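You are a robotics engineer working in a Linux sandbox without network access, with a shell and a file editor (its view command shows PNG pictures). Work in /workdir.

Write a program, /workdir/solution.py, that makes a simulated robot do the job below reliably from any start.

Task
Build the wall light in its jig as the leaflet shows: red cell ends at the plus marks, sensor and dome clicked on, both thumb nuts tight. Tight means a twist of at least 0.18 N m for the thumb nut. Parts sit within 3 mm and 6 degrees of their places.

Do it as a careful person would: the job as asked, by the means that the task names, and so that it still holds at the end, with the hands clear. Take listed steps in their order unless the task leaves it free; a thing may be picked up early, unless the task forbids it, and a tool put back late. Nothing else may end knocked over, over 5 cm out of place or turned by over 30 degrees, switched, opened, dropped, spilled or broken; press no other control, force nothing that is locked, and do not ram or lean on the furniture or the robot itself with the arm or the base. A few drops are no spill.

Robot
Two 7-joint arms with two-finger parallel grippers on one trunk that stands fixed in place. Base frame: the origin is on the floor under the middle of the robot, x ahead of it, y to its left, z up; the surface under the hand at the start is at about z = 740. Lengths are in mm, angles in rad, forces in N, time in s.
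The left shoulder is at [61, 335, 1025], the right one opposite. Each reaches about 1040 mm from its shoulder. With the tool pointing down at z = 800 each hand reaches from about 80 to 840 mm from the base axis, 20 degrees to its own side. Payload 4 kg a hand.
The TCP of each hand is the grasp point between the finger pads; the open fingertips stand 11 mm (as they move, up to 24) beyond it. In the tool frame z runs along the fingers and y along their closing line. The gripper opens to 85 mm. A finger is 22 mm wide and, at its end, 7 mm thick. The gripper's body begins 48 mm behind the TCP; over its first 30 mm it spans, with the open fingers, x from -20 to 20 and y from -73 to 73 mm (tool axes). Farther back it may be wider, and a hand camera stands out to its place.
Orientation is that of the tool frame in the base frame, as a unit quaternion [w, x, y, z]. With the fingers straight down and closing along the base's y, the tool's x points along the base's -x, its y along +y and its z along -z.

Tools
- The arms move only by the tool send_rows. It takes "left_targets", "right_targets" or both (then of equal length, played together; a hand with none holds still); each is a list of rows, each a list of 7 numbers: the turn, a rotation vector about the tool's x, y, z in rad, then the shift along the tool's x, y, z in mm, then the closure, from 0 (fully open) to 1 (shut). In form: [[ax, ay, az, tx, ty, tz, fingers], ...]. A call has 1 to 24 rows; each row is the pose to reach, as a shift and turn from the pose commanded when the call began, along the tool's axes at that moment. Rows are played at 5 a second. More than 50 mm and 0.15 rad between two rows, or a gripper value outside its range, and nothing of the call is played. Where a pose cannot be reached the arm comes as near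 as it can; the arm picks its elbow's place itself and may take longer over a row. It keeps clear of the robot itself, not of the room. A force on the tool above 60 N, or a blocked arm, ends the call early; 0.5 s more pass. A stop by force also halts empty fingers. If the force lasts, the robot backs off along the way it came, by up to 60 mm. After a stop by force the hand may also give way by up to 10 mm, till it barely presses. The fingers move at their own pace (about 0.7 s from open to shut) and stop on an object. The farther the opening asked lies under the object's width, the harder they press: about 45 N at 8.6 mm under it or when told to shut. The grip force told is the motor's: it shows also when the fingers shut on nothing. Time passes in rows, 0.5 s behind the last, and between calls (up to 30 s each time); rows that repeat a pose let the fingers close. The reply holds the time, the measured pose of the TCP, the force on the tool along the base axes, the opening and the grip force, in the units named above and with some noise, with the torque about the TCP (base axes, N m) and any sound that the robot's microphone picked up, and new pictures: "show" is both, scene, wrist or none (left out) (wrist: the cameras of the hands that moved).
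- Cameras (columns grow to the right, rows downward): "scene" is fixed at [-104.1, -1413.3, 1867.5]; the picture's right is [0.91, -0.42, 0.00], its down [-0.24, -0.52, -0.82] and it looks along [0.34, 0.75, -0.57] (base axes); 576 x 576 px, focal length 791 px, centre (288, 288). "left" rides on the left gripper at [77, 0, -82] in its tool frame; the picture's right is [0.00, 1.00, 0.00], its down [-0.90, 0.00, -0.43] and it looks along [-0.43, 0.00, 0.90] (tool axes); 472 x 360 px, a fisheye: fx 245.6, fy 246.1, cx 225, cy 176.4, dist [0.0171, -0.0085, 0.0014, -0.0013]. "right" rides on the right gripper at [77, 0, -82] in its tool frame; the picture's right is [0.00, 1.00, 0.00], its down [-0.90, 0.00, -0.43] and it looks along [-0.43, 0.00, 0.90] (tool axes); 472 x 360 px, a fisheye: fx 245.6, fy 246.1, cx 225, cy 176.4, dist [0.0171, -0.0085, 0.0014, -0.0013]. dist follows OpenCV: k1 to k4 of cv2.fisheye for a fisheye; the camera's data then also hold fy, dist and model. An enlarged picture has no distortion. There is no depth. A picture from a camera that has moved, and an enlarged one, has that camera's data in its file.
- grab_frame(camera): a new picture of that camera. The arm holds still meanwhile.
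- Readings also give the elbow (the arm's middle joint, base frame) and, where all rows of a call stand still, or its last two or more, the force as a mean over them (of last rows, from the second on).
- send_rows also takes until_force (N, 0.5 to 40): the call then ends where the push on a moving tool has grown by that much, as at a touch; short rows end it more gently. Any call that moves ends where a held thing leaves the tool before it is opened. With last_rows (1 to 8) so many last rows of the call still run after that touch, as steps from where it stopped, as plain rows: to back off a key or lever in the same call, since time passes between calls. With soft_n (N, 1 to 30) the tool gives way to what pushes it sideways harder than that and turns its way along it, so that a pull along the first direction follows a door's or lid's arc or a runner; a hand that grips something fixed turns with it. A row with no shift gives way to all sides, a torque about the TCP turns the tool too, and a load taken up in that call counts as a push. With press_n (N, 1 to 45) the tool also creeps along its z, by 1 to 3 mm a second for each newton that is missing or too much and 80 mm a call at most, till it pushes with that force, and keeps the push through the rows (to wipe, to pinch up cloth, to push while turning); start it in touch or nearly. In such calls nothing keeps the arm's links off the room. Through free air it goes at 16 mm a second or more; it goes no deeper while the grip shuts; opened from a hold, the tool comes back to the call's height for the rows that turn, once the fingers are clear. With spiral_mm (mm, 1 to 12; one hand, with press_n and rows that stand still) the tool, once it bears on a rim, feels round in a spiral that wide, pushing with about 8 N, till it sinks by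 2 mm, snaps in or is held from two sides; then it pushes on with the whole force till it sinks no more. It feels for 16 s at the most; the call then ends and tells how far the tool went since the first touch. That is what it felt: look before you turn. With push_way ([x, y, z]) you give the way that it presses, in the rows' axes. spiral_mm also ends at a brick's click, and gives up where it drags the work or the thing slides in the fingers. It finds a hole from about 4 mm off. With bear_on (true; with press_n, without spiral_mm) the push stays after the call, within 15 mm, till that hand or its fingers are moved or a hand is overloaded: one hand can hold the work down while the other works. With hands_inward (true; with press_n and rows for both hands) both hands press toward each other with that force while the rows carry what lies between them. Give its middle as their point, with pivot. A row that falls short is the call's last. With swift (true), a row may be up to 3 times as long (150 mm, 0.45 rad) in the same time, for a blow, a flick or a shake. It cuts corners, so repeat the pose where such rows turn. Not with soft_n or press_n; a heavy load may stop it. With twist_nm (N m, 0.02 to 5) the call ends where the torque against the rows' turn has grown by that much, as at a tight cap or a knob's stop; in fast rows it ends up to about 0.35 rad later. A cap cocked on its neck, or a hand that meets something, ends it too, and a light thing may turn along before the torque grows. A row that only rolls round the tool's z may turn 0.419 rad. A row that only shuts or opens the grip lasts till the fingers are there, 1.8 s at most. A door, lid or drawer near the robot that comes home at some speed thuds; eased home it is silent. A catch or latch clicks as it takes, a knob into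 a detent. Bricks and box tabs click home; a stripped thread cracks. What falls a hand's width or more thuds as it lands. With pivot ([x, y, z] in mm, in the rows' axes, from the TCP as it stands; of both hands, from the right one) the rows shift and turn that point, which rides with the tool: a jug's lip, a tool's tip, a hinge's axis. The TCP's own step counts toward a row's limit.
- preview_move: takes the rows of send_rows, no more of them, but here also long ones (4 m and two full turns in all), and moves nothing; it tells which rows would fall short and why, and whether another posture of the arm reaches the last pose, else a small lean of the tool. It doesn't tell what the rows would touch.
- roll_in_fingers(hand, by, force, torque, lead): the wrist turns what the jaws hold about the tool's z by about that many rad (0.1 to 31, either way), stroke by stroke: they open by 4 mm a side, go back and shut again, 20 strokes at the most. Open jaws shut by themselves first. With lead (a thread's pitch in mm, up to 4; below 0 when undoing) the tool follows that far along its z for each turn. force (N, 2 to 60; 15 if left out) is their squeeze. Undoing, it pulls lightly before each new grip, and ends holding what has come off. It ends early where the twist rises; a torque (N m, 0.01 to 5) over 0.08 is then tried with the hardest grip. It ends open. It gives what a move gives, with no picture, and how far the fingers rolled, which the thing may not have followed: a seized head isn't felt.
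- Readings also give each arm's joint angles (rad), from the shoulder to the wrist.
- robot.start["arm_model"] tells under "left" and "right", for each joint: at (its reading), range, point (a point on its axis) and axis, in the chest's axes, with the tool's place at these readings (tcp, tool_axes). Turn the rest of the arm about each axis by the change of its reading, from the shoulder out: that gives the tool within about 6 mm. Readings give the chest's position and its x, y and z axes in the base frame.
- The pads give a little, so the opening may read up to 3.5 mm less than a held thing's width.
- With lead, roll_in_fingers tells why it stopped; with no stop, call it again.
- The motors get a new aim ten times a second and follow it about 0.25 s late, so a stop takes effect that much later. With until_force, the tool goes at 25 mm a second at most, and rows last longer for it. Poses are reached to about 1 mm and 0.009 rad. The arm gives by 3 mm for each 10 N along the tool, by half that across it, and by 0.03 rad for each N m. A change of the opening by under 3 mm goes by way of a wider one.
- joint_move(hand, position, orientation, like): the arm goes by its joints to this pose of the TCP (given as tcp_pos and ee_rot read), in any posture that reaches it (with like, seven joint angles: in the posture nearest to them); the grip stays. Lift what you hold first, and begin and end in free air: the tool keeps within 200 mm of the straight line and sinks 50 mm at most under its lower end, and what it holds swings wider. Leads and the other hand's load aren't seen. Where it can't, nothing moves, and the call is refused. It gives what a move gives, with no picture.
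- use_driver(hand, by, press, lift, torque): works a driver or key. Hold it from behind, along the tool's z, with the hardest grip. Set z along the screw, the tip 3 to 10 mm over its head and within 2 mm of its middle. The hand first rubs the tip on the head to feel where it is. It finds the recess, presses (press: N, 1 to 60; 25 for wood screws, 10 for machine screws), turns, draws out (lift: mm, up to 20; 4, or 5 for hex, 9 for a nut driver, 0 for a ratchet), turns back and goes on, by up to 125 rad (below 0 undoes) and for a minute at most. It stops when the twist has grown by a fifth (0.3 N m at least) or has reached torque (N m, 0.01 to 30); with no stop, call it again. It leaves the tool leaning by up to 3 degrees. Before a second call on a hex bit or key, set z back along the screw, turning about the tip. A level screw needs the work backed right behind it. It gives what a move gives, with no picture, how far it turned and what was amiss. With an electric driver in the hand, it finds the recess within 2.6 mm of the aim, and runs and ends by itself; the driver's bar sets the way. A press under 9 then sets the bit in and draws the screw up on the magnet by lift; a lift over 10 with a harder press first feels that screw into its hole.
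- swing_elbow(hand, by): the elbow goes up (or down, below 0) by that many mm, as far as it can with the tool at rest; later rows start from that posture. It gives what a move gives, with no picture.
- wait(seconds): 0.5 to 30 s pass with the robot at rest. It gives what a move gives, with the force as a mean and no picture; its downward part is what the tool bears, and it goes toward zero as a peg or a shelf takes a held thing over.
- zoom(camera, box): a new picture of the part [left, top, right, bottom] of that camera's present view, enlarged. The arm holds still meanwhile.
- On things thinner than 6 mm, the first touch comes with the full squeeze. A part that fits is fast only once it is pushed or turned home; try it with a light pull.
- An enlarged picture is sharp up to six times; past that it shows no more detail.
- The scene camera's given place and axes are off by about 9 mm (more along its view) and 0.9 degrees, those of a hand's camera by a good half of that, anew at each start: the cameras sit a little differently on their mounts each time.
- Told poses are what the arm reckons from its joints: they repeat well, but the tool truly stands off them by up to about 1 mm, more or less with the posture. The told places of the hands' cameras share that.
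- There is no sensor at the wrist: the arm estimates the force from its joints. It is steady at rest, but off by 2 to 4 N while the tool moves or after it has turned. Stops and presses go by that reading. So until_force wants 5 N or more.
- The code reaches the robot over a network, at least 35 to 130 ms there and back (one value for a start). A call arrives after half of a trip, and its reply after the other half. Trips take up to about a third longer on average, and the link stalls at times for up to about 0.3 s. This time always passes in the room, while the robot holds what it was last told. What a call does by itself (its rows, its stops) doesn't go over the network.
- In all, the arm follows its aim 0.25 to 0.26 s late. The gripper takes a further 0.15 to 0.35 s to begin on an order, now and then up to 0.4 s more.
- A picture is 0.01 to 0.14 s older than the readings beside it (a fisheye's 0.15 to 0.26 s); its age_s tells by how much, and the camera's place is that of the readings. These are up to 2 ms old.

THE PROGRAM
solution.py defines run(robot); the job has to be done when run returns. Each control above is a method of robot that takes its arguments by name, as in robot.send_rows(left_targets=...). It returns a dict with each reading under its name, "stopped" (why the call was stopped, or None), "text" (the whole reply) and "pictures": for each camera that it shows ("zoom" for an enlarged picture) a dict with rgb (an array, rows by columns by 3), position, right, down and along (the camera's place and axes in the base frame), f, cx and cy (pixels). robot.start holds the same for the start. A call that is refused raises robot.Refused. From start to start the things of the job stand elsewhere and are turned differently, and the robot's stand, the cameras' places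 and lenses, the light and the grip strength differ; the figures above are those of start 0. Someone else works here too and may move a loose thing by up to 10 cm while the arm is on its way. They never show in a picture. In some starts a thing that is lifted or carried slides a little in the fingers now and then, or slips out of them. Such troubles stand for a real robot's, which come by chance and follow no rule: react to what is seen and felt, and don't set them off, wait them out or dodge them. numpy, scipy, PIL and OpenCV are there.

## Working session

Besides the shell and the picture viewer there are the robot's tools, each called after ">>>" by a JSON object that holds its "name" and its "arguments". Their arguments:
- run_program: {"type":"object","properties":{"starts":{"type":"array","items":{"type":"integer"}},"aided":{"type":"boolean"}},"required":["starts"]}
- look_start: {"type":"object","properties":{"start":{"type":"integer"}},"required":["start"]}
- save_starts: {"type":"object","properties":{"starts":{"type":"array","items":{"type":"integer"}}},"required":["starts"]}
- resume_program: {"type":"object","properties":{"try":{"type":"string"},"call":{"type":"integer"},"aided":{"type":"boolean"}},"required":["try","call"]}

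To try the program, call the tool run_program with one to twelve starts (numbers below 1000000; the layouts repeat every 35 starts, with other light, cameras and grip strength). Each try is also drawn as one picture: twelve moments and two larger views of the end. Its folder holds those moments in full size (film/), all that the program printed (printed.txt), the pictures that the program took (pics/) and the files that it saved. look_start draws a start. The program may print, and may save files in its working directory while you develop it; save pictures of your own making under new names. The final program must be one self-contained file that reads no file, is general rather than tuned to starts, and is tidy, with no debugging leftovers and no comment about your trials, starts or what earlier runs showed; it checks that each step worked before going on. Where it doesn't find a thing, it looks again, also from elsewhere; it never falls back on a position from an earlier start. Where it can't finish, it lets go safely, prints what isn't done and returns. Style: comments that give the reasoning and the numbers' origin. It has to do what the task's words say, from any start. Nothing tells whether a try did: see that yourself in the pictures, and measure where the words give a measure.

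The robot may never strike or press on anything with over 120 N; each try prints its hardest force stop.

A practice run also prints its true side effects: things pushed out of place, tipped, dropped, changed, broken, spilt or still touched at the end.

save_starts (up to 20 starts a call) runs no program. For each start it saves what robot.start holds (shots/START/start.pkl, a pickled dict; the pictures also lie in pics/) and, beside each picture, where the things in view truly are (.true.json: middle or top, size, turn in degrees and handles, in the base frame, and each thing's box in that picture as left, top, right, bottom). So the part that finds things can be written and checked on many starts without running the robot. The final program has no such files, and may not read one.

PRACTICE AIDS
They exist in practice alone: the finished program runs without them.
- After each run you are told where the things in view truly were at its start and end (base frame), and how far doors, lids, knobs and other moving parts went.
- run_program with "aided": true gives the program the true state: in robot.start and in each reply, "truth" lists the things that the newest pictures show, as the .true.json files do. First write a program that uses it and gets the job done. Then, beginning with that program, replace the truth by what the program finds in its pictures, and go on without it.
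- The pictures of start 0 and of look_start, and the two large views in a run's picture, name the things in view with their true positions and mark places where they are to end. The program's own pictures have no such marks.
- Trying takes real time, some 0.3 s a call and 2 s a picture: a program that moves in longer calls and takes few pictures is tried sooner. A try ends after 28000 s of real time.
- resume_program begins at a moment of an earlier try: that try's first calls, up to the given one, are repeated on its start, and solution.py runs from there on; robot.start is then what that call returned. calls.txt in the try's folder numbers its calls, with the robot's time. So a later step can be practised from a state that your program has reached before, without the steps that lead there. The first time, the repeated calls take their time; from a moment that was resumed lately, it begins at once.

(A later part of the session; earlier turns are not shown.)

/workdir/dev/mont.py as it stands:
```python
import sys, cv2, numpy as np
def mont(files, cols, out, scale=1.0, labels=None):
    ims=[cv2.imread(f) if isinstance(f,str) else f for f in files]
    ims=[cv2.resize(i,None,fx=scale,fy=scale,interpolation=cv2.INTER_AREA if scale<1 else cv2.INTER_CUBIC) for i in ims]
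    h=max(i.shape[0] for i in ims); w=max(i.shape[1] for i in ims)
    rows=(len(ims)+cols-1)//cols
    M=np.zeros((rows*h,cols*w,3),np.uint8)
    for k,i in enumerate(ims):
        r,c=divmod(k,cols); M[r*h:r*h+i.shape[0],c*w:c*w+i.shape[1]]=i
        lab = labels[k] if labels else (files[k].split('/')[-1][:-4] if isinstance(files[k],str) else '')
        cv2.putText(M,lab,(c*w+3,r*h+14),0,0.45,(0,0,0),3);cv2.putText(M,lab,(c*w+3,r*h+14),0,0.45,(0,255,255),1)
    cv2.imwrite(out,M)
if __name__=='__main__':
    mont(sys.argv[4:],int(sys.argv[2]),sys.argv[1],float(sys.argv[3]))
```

View /workdir/tmp/m.png

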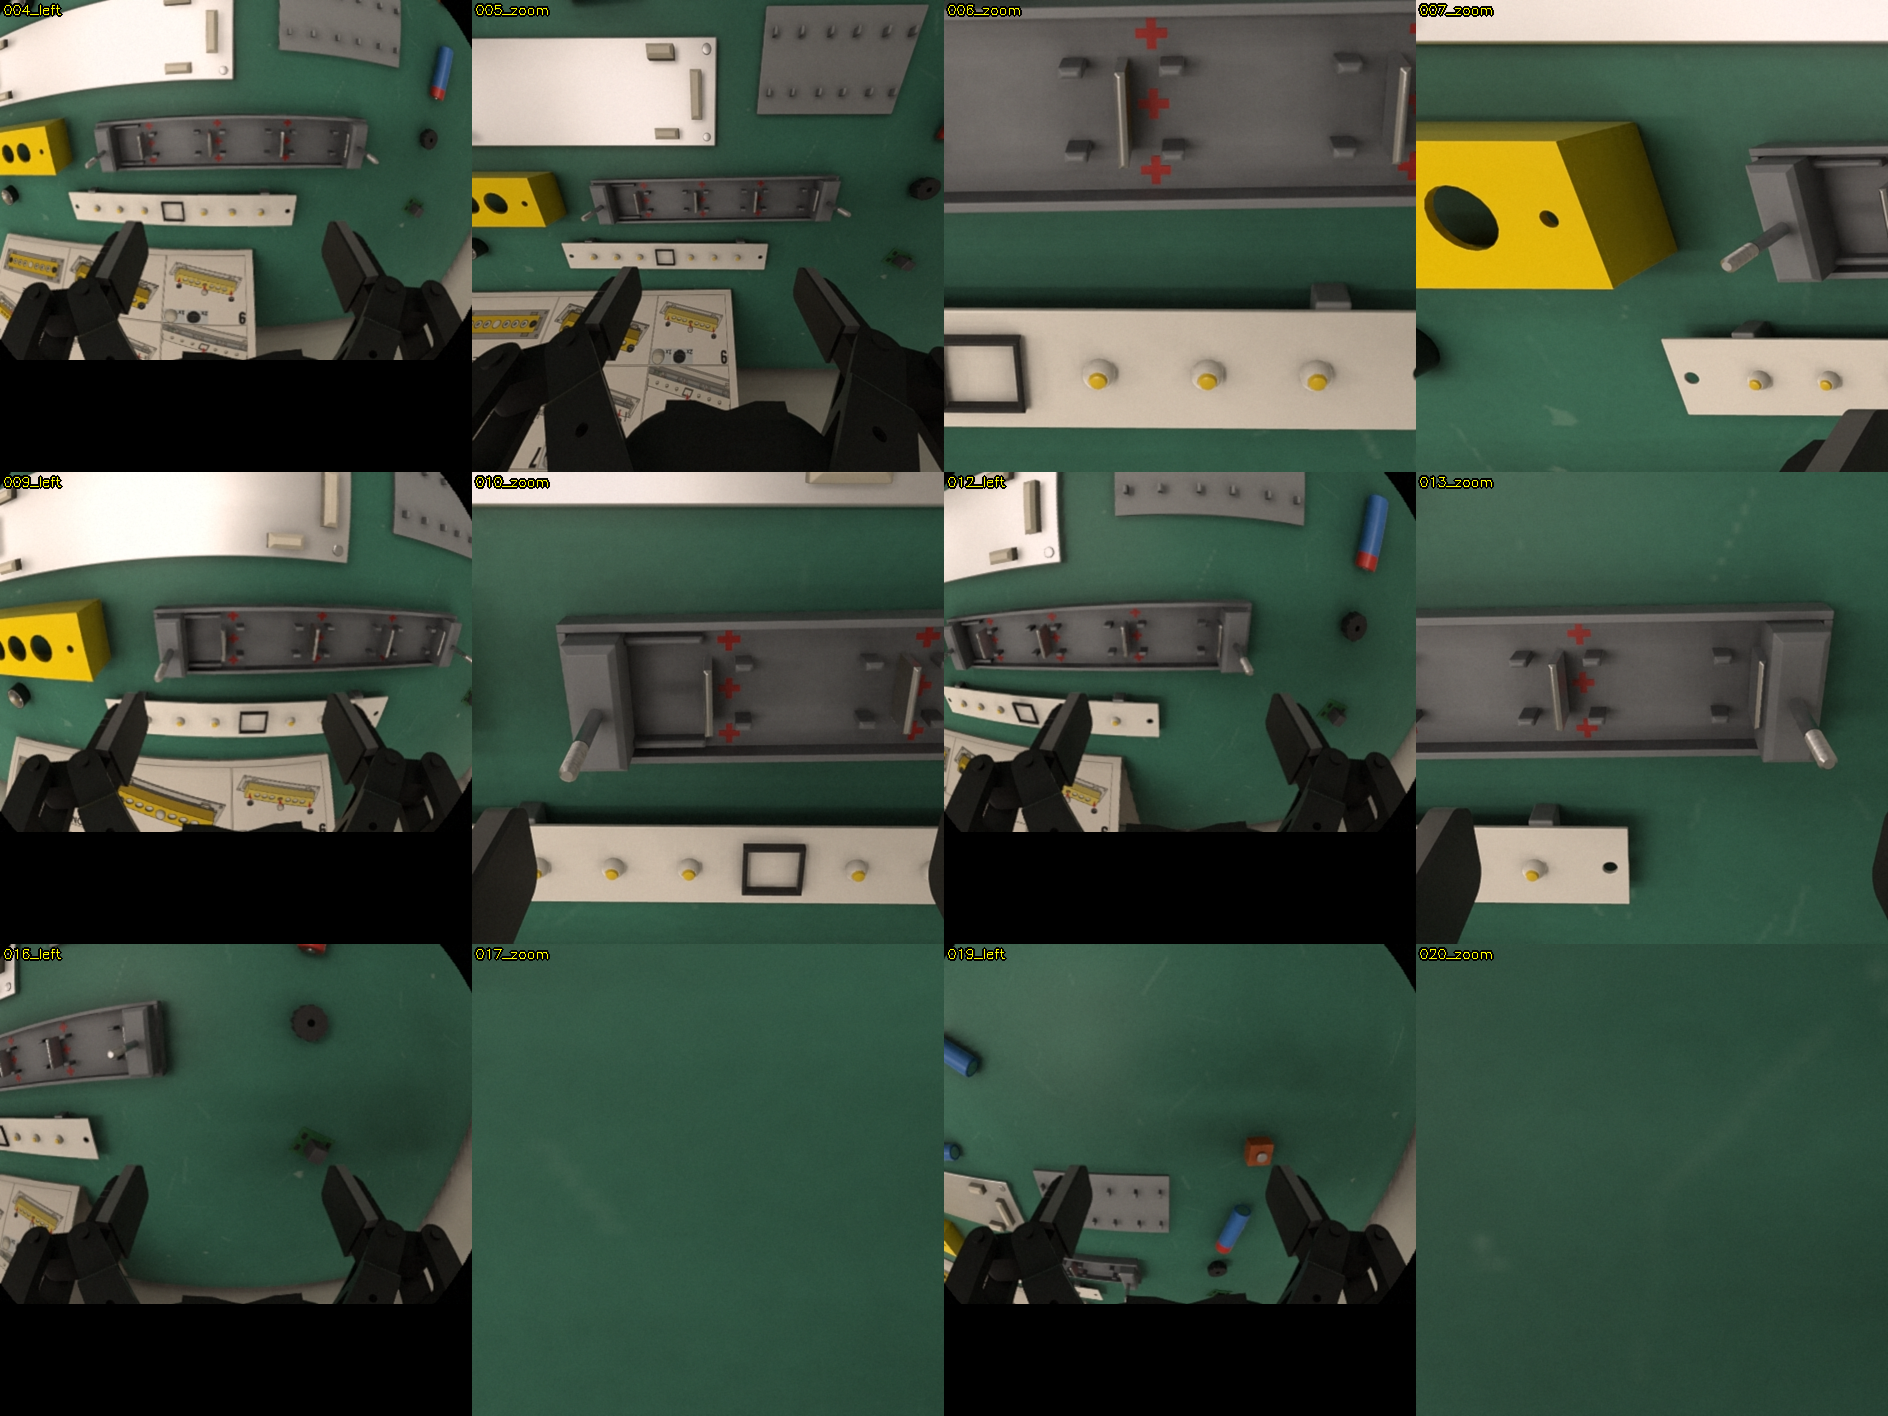

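View /workdir/tmp/m2.png

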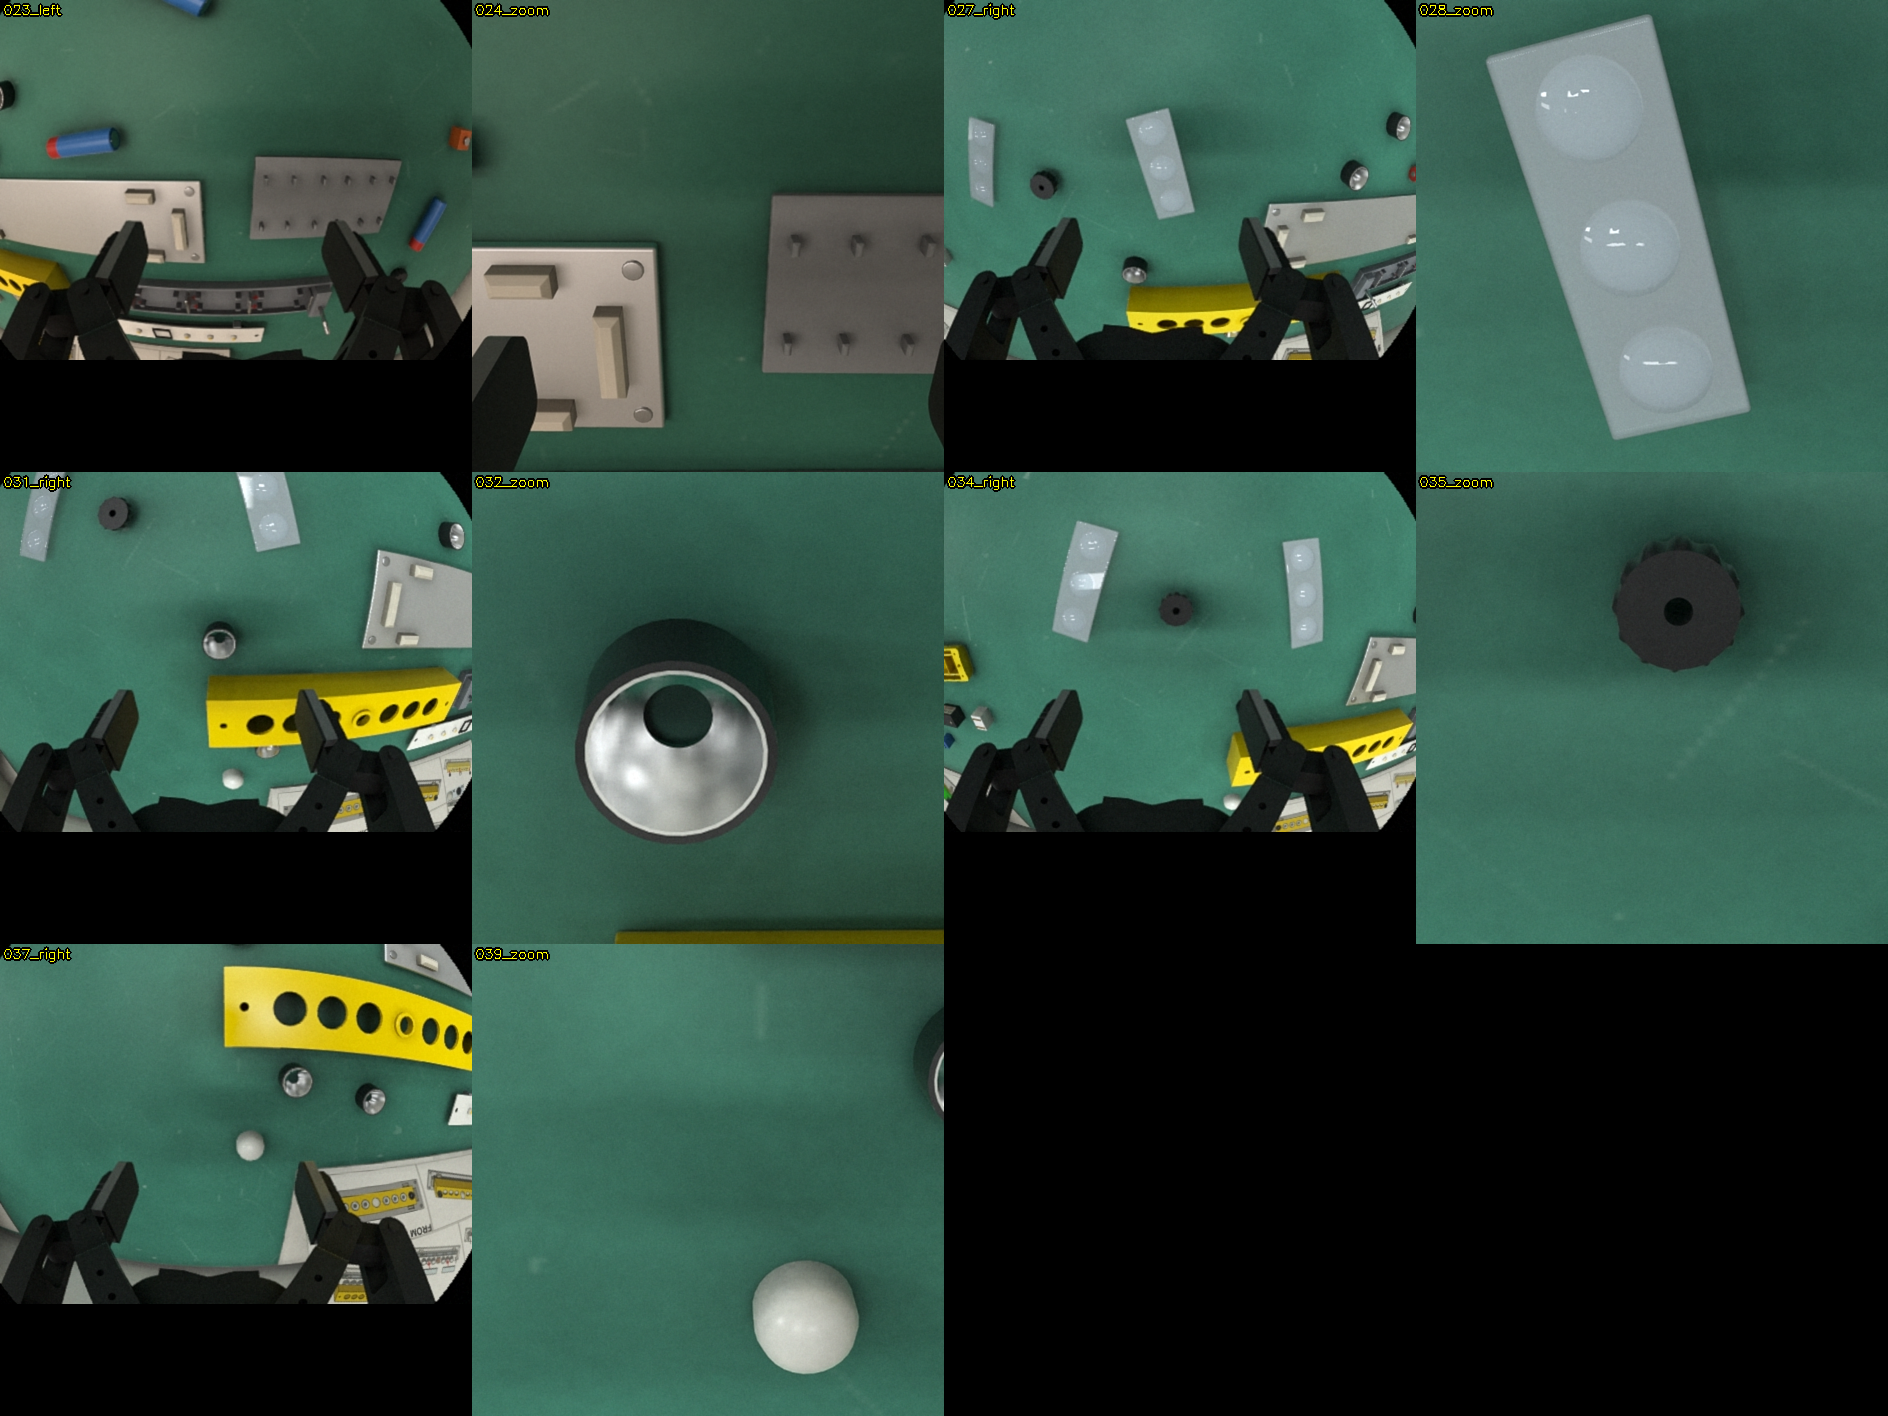

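```bash
cd /workdir; cat > dev/tools.py <<'EOF'
import json, glob, pickle, numpy as np, cv2, sys
sys.path.insert(0,'/workdir/dev')
from mont import mont
from scipy.spatial.transform import Rotation as Rot
np.set_printoptions(suppress=True, precision=3, linewidth=200)
def loadpic(path):
    d=json.load(open(path[:-4]+'.json')); d['rgb']=cv2.imread(path)[:,:,::-1].copy(); return d
class Cam:
    def __init__(s,d,fix=None):
        if isinstance(d,str): d=loadpic(d)
        s.d=d; s.rgb=d['rgb']; s.p=np.array(d['position'],float)
        s.R=Rot.from_matrix(np.array([d['right'],d['down'],d['along']],float).T).as_matrix()
        if fix is not None:
            s.p=s.p+s.R@fix[:3]; s.R=s.R@Rot.from_rotvec(fix[3:6]).as_matrix()
        s.f=np.array([d['f'],d.get('fy',d['f'])]); s.c=np.array([d['cx'],d['cy']]); s.k=d.get('dist') if d.get('model')=='fisheye' else None
    def proj(s,P):
        q=(np.asarray(P,float)-s.p)@s.R
        if s.k is None: return q[...,:2]/np.maximum(q[...,2:],1e-6)*s.f+s.c
        r=np.hypot(q[...,0],q[...,1])+1e-9; t=np.arctan2(r,q[...,2]); k=s.k
        td=t*(1+k[0]*t**2+k[1]*t**4+k[2]*t**6+k[3]*t**8)
        return q[...,:2]*(td/r)[...,None]*s.f+s.c
    def ray(s,uv):
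        m=(np.asarray(uv,float)-s.c)/s.f
        if s.k is None: q=np.concatenate([m,np.ones_like(m[...,:1])],-1)
        else:
            td=np.linalg.norm(m,axis=-1)+1e-9; t=td.copy(); k=s.k
            for _ in range(8): t=td/(1+k[0]*t**2+k[1]*t**4+k[2]*t**6+k[3]*t**8)
            q=np.concatenate([m*(np.sin(t)/td)[...,None],np.cos(t)[...,None]],-1)
        return q@s.R.T
    def hit(s,uv,z):
        d=s.ray(uv); return s.p+d*((z-s.p[2])/d[...,2:])
    def ortho(s,x0,x1,y0,y1,z,res):
        X,Y=np.meshgrid(np.arange(x0,x1,res),np.arange(y0,y1,res),indexing='ij')
        uv=s.proj(np.stack([X,Y,np.full_like(X,z,dtype=float)],-1)).astype(np.float32)
        return cv2.remap(s.rgb,uv[...,0],uv[...,1],cv2.INTER_LINEAR)
def truth(s):
    T={}
    for c in ('scene','left','right'):
        for t in json.load(open(f'/workdir/shots/{s}/pics/000_{c}.true.json'))['things']:
            T[(t['name'],tuple(t['centre']))]=t
    return list(T.values())
EOF
python3 - <<'EOF'
import sys; sys.path.insert(0,'/workdir/dev')
from tools import *
for part,rng in enumerate((range(0,18),range(18,35))):
  ims=[]
  for s in rng:
    d=pickle.load(open(f'/workdir/shots/{s}/start.pkl','rb'))
    im=Cam(d['pictures']['scene']).ortho(200,1050,-850,750,745,2.6)
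    ims.append(im[:,:,::-1].copy())
  mont(ims,3,f'/workdir/tmp/m{part}.png',1,[str(s) for s in rng])
for s in range(35):
    d=pickle.load(open(f'/workdir/shots/{s}/start.pkl','rb'))
    out=[]
    for t in truth(s):
        c=np.array(t['centre'][:2]); r=min(np.hypot(*(c-[60,y])) for y in (330,-330)); 
        sh=np.array([60,330 if c[1]>0 else -330]); az=np.degrees(np.arctan2(*(c-sh)[::-1]))
        if r>715: out.append(f"{t['name'].split()[-1]} r{r:.0f} rel{(t['yaw']-az+90)%180-90:.0f}")
        if t['tilt'] and 'cell' not in t['name'] or ('cell' in t['name'] and t['centre'][2]!=749): out.append(f"[{t['name'].split()[-1]} z{t['centre'][2]} yaw{t['yaw']}]")
    print(s,d['chest position'],d['arm_model']['left']['point'][0],d['left_tcp_pos'],d['right_tcp_pos'],'; '.join(out))
EOF
```

```text
0 [-0.0, -0.0, 1024.9] [60.0, 330.0, -128.4] [438.4, 138.5, 1076.2] [442.8, -315.4, 1042.6] strip r716 rel-66; [cell z752.0 yaw-6.0]; lens r790 rel-86
1 [-0.2, -0.1, 1024.7] [60.0, 330.0, -128.4] [468.6, 275.3, 1020.2] [438.7, -137.9, 1088.3] cup r738 rel-19; lens r823 rel-37; block r719 rel63
2 [0.1, -0.1, 1024.5] [60.0, 330.0, -128.4] [501.7, 208.0, 1009.0] [413.3, -201.2, 1086.2] [cell z753.0 yaw0.0]; cup r764 rel9; lens r726 rel81
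3 [0.1, 0.1, 1024.8] [60.0, 330.0, -128.4] [443.8, 314.1, 1066.9] [443.9, -119.9, 1048.3] board r752 rel-42; cup r761 rel7; cup r718 rel-37
4 [0.0, -0.1, 1024.9] [60.0, 330.0, -128.4] [434.3, 149.4, 1072.4] [492.9, -229.3, 1066.3] strip r745 rel-71; [cell z753.0 yaw0.0]; cup r743 rel-79; lens r720 rel82
5 [-0.1, -0.1, 1024.8] [60.0, 330.0, -128.4] [478.8, 257.5, 1060.0] [412.7, -203.1, 1078.3] [cell z753.0 yaw2.0]; [cell z753.0 yaw0.0]
6 [0.0, -0.1, 1024.8] [60.0, 330.0, -128.4] [524.5, 143.8, 984.5] [429.6, -163.6, 1061.7] [cell z753.0 yaw0.0]; cup r757 rel42
7 [0.1, 0.2, 1024.8] [60.0, 330.0, -128.4] [531.2, 113.8, 1018.9] [474.7, -265.5, 1067.3] lens r794 rel-49; block r753 rel66
8 [-0.0, -0.0, 1024.9] [60.0, 330.0, -128.4] [525.7, 138.1, 986.2] [421.4, -185.0, 1069.5] strip r730 rel-75; [cell z753.0 yaw0.0]; lens r768 rel68
9 [-0.1, 0.1, 1024.9] [60.0, 330.0, -128.4] [513.6, 177.0, 1026.9] [496.4, -221.6, 987.5] case r751 rel0; [cell z752.0 yaw165.0]; [cell z751.0 yaw145.0]; board r722 rel-86; cup r748 rel-60
10 [-0.1, -0.1, 1024.8] [60.0, 330.0, -128.4] [455.6, 59.0, 1008.1] [527.3, -339.2, 998.7] strip r716 rel-66; board r758 rel18
11 [0.0, -0.1, 1024.8] [60.0, 330.0, -128.4] [533.9, 102.0, 992.0] [476.8, -260.4, 1048.3] [cell z753.0 yaw0.0]
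12 [0.2, -0.1, 1024.7] [60.0, 330.0, -128.4] [493.0, 228.5, 1064.3] [493.9, -226.9, 1055.0] strip r719 rel-79; lens r776 rel15; lens r744 rel-84
13 [-0.0, 0.1, 1024.9] [60.0, 330.0, -128.4] [523.0, 147.6, 1004.9] [496.3, -222.2, 1065.0] strip r719 rel-79; [cell z753.0 yaw0.0]; board r743 rel-82; lens r777 rel86; lens r743 rel32
14 [-0.0, 0.1, 1024.9] [60.0, 330.0, -128.4] [446.5, 106.8, 1042.1] [493.2, -227.4, 984.2] [cell z753.0 yaw0.0]
15 [0.0, -0.1, 1024.8] [60.0, 330.0, -128.4] [536.6, 324.1, 989.9] [500.8, -211.6, 1045.7] strip r719 rel-79; [cell z753.0 yaw0.0]; cup r760 rel-45; block r794 rel16
16 [-0.1, -0.1, 1024.8] [60.0, 330.0, -128.4] [525.5, 137.9, 998.2] [464.5, -282.6, 1019.2] cup r752 rel13
17 [-0.1, 0.0, 1025.0] [60.0, 330.0, -128.4] [496.7, 220.0, 1040.0] [499.5, -214.3, 1044.8] [cell z753.0 yaw0.0]; cup r723 rel-47; lens r716 rel-53
18 [0.1, 0.1, 1024.8] [60.0, 330.0, -128.4] [537.2, 86.7, 1000.2] [431.5, -331.1, 1074.8] case r801 rel75; strip r809 rel-69; cell r719 rel59; cup r821 rel61
19 [-0.0, 0.1, 1024.6] [60.0, 330.0, -128.4] [483.3, 249.4, 1001.9] [510.6, -185.8, 1005.9] strip r719 rel-79; [cell z751.0 yaw-22.0]; board r803 rel-13; cup r838 rel5; lens r759 rel60
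20 [0.1, 0.0, 1024.9] [60.0, 330.0, -128.4] [426.9, 169.9, 1059.0] [496.8, -220.9, 1055.4] [cell z753.0 yaw0.0]; lens r791 rel58
21 [0.1, 0.2, 1024.9] [60.0, 330.0, -128.4] [510.5, 185.0, 1001.9] [500.5, -213.6, 1030.7] lens r724 rel35; lens r761 rel-32
22 [0.1, -0.0, 1024.9] [60.0, 330.0, -128.4] [429.4, 164.4, 1079.7] [491.2, -232.6, 1027.4] [cell z753.0 yaw0.0]
23 [-0.2, -0.1, 1024.7] [60.0, 330.0, -128.4] [418.6, 188.7, 1070.3] [442.2, -126.2, 1054.0] [cell z752.0 yaw-75.0]; [cell z752.0 yaw-164.0]; lens r777 rel80
24 [-0.0, 0.1, 1024.9] [60.0, 330.0, -128.4] [447.8, 104.8, 1054.9] [508.9, -303.6, 1040.6] strip r716 rel-66; [cell z753.0 yaw0.0]; lens r748 rel51
25 [0.3, -0.1, 1025.0] [60.0, 330.0, -128.4] [528.6, 128.0, 1021.2] [448.9, -306.5, 1062.2] [cell z751.0 yaw130.0]; [cell z753.0 yaw0.0]
26 [-0.0, 0.0, 1024.6] [60.0, 330.0, -128.4] [482.1, 250.5, 1068.8] [491.8, -231.1, 1061.8] [cell z753.0 yaw0.0]; [cell z753.0 yaw0.0]; board r807 rel75; cup r760 rel-2; lens r781 rel-59
27 [0.0, -0.1, 1024.8] [60.0, 330.0, -128.4] [511.0, 184.4, 1016.8] [477.4, -260.0, 1012.4] [cell z753.0 yaw0.0]; [cell z753.0 yaw0.0]; cup r726 rel73; lens r761 rel73
28 [0.0, -0.1, 1024.9] [60.0, 330.0, -128.4] [514.4, 175.6, 1031.3] [419.1, -188.7, 1076.9] strip r745 rel-71
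29 [-0.0, -0.1, 1024.8] [60.0, 330.0, -128.4] [484.3, 247.7, 1073.1] [526.5, -134.6, 1015.8] strip r719 rel-79; [cell z753.0 yaw0.0]; [cell z753.0 yaw0.0]; lens r776 rel73
30 [0.0, 0.0, 1024.9] [60.0, 330.0, -128.4] [492.1, 229.3, 1038.3] [496.6, -220.7, 1010.4] lens r763 rel49; block r738 rel51
31 [-0.0, 0.0, 1024.7] [60.0, 330.0, -128.4] [500.0, 213.2, 984.5] [438.7, -135.7, 1077.1] strip r727 rel-80; cup r724 rel6; lens r736 rel72; block r808 rel-68
32 [-0.2, -0.0, 1024.8] [60.0, 330.0, -128.4] [434.0, 151.3, 1055.8] [467.2, -277.9, 1026.6] [cell z753.0 yaw-94.0]; block r732 rel-23
33 [0.1, 0.0, 1024.8] [60.0, 330.0, -128.4] [422.8, 180.8, 1086.5] [422.9, -180.4, 1085.6] [cell z753.0 yaw0.0]; cup r794 rel-23
34 [-0.2, 0.1, 1024.7] [60.0, 330.0, -128.4] [445.6, 112.6, 1086.2] [418.3, -190.9, 1080.1] strip r730 rel-75; [cell z753.0 yaw-160.0]; [cell z753.0 yaw0.0]; board r773 rel-87; cup r716 rel-65; lens r748 rel57
```

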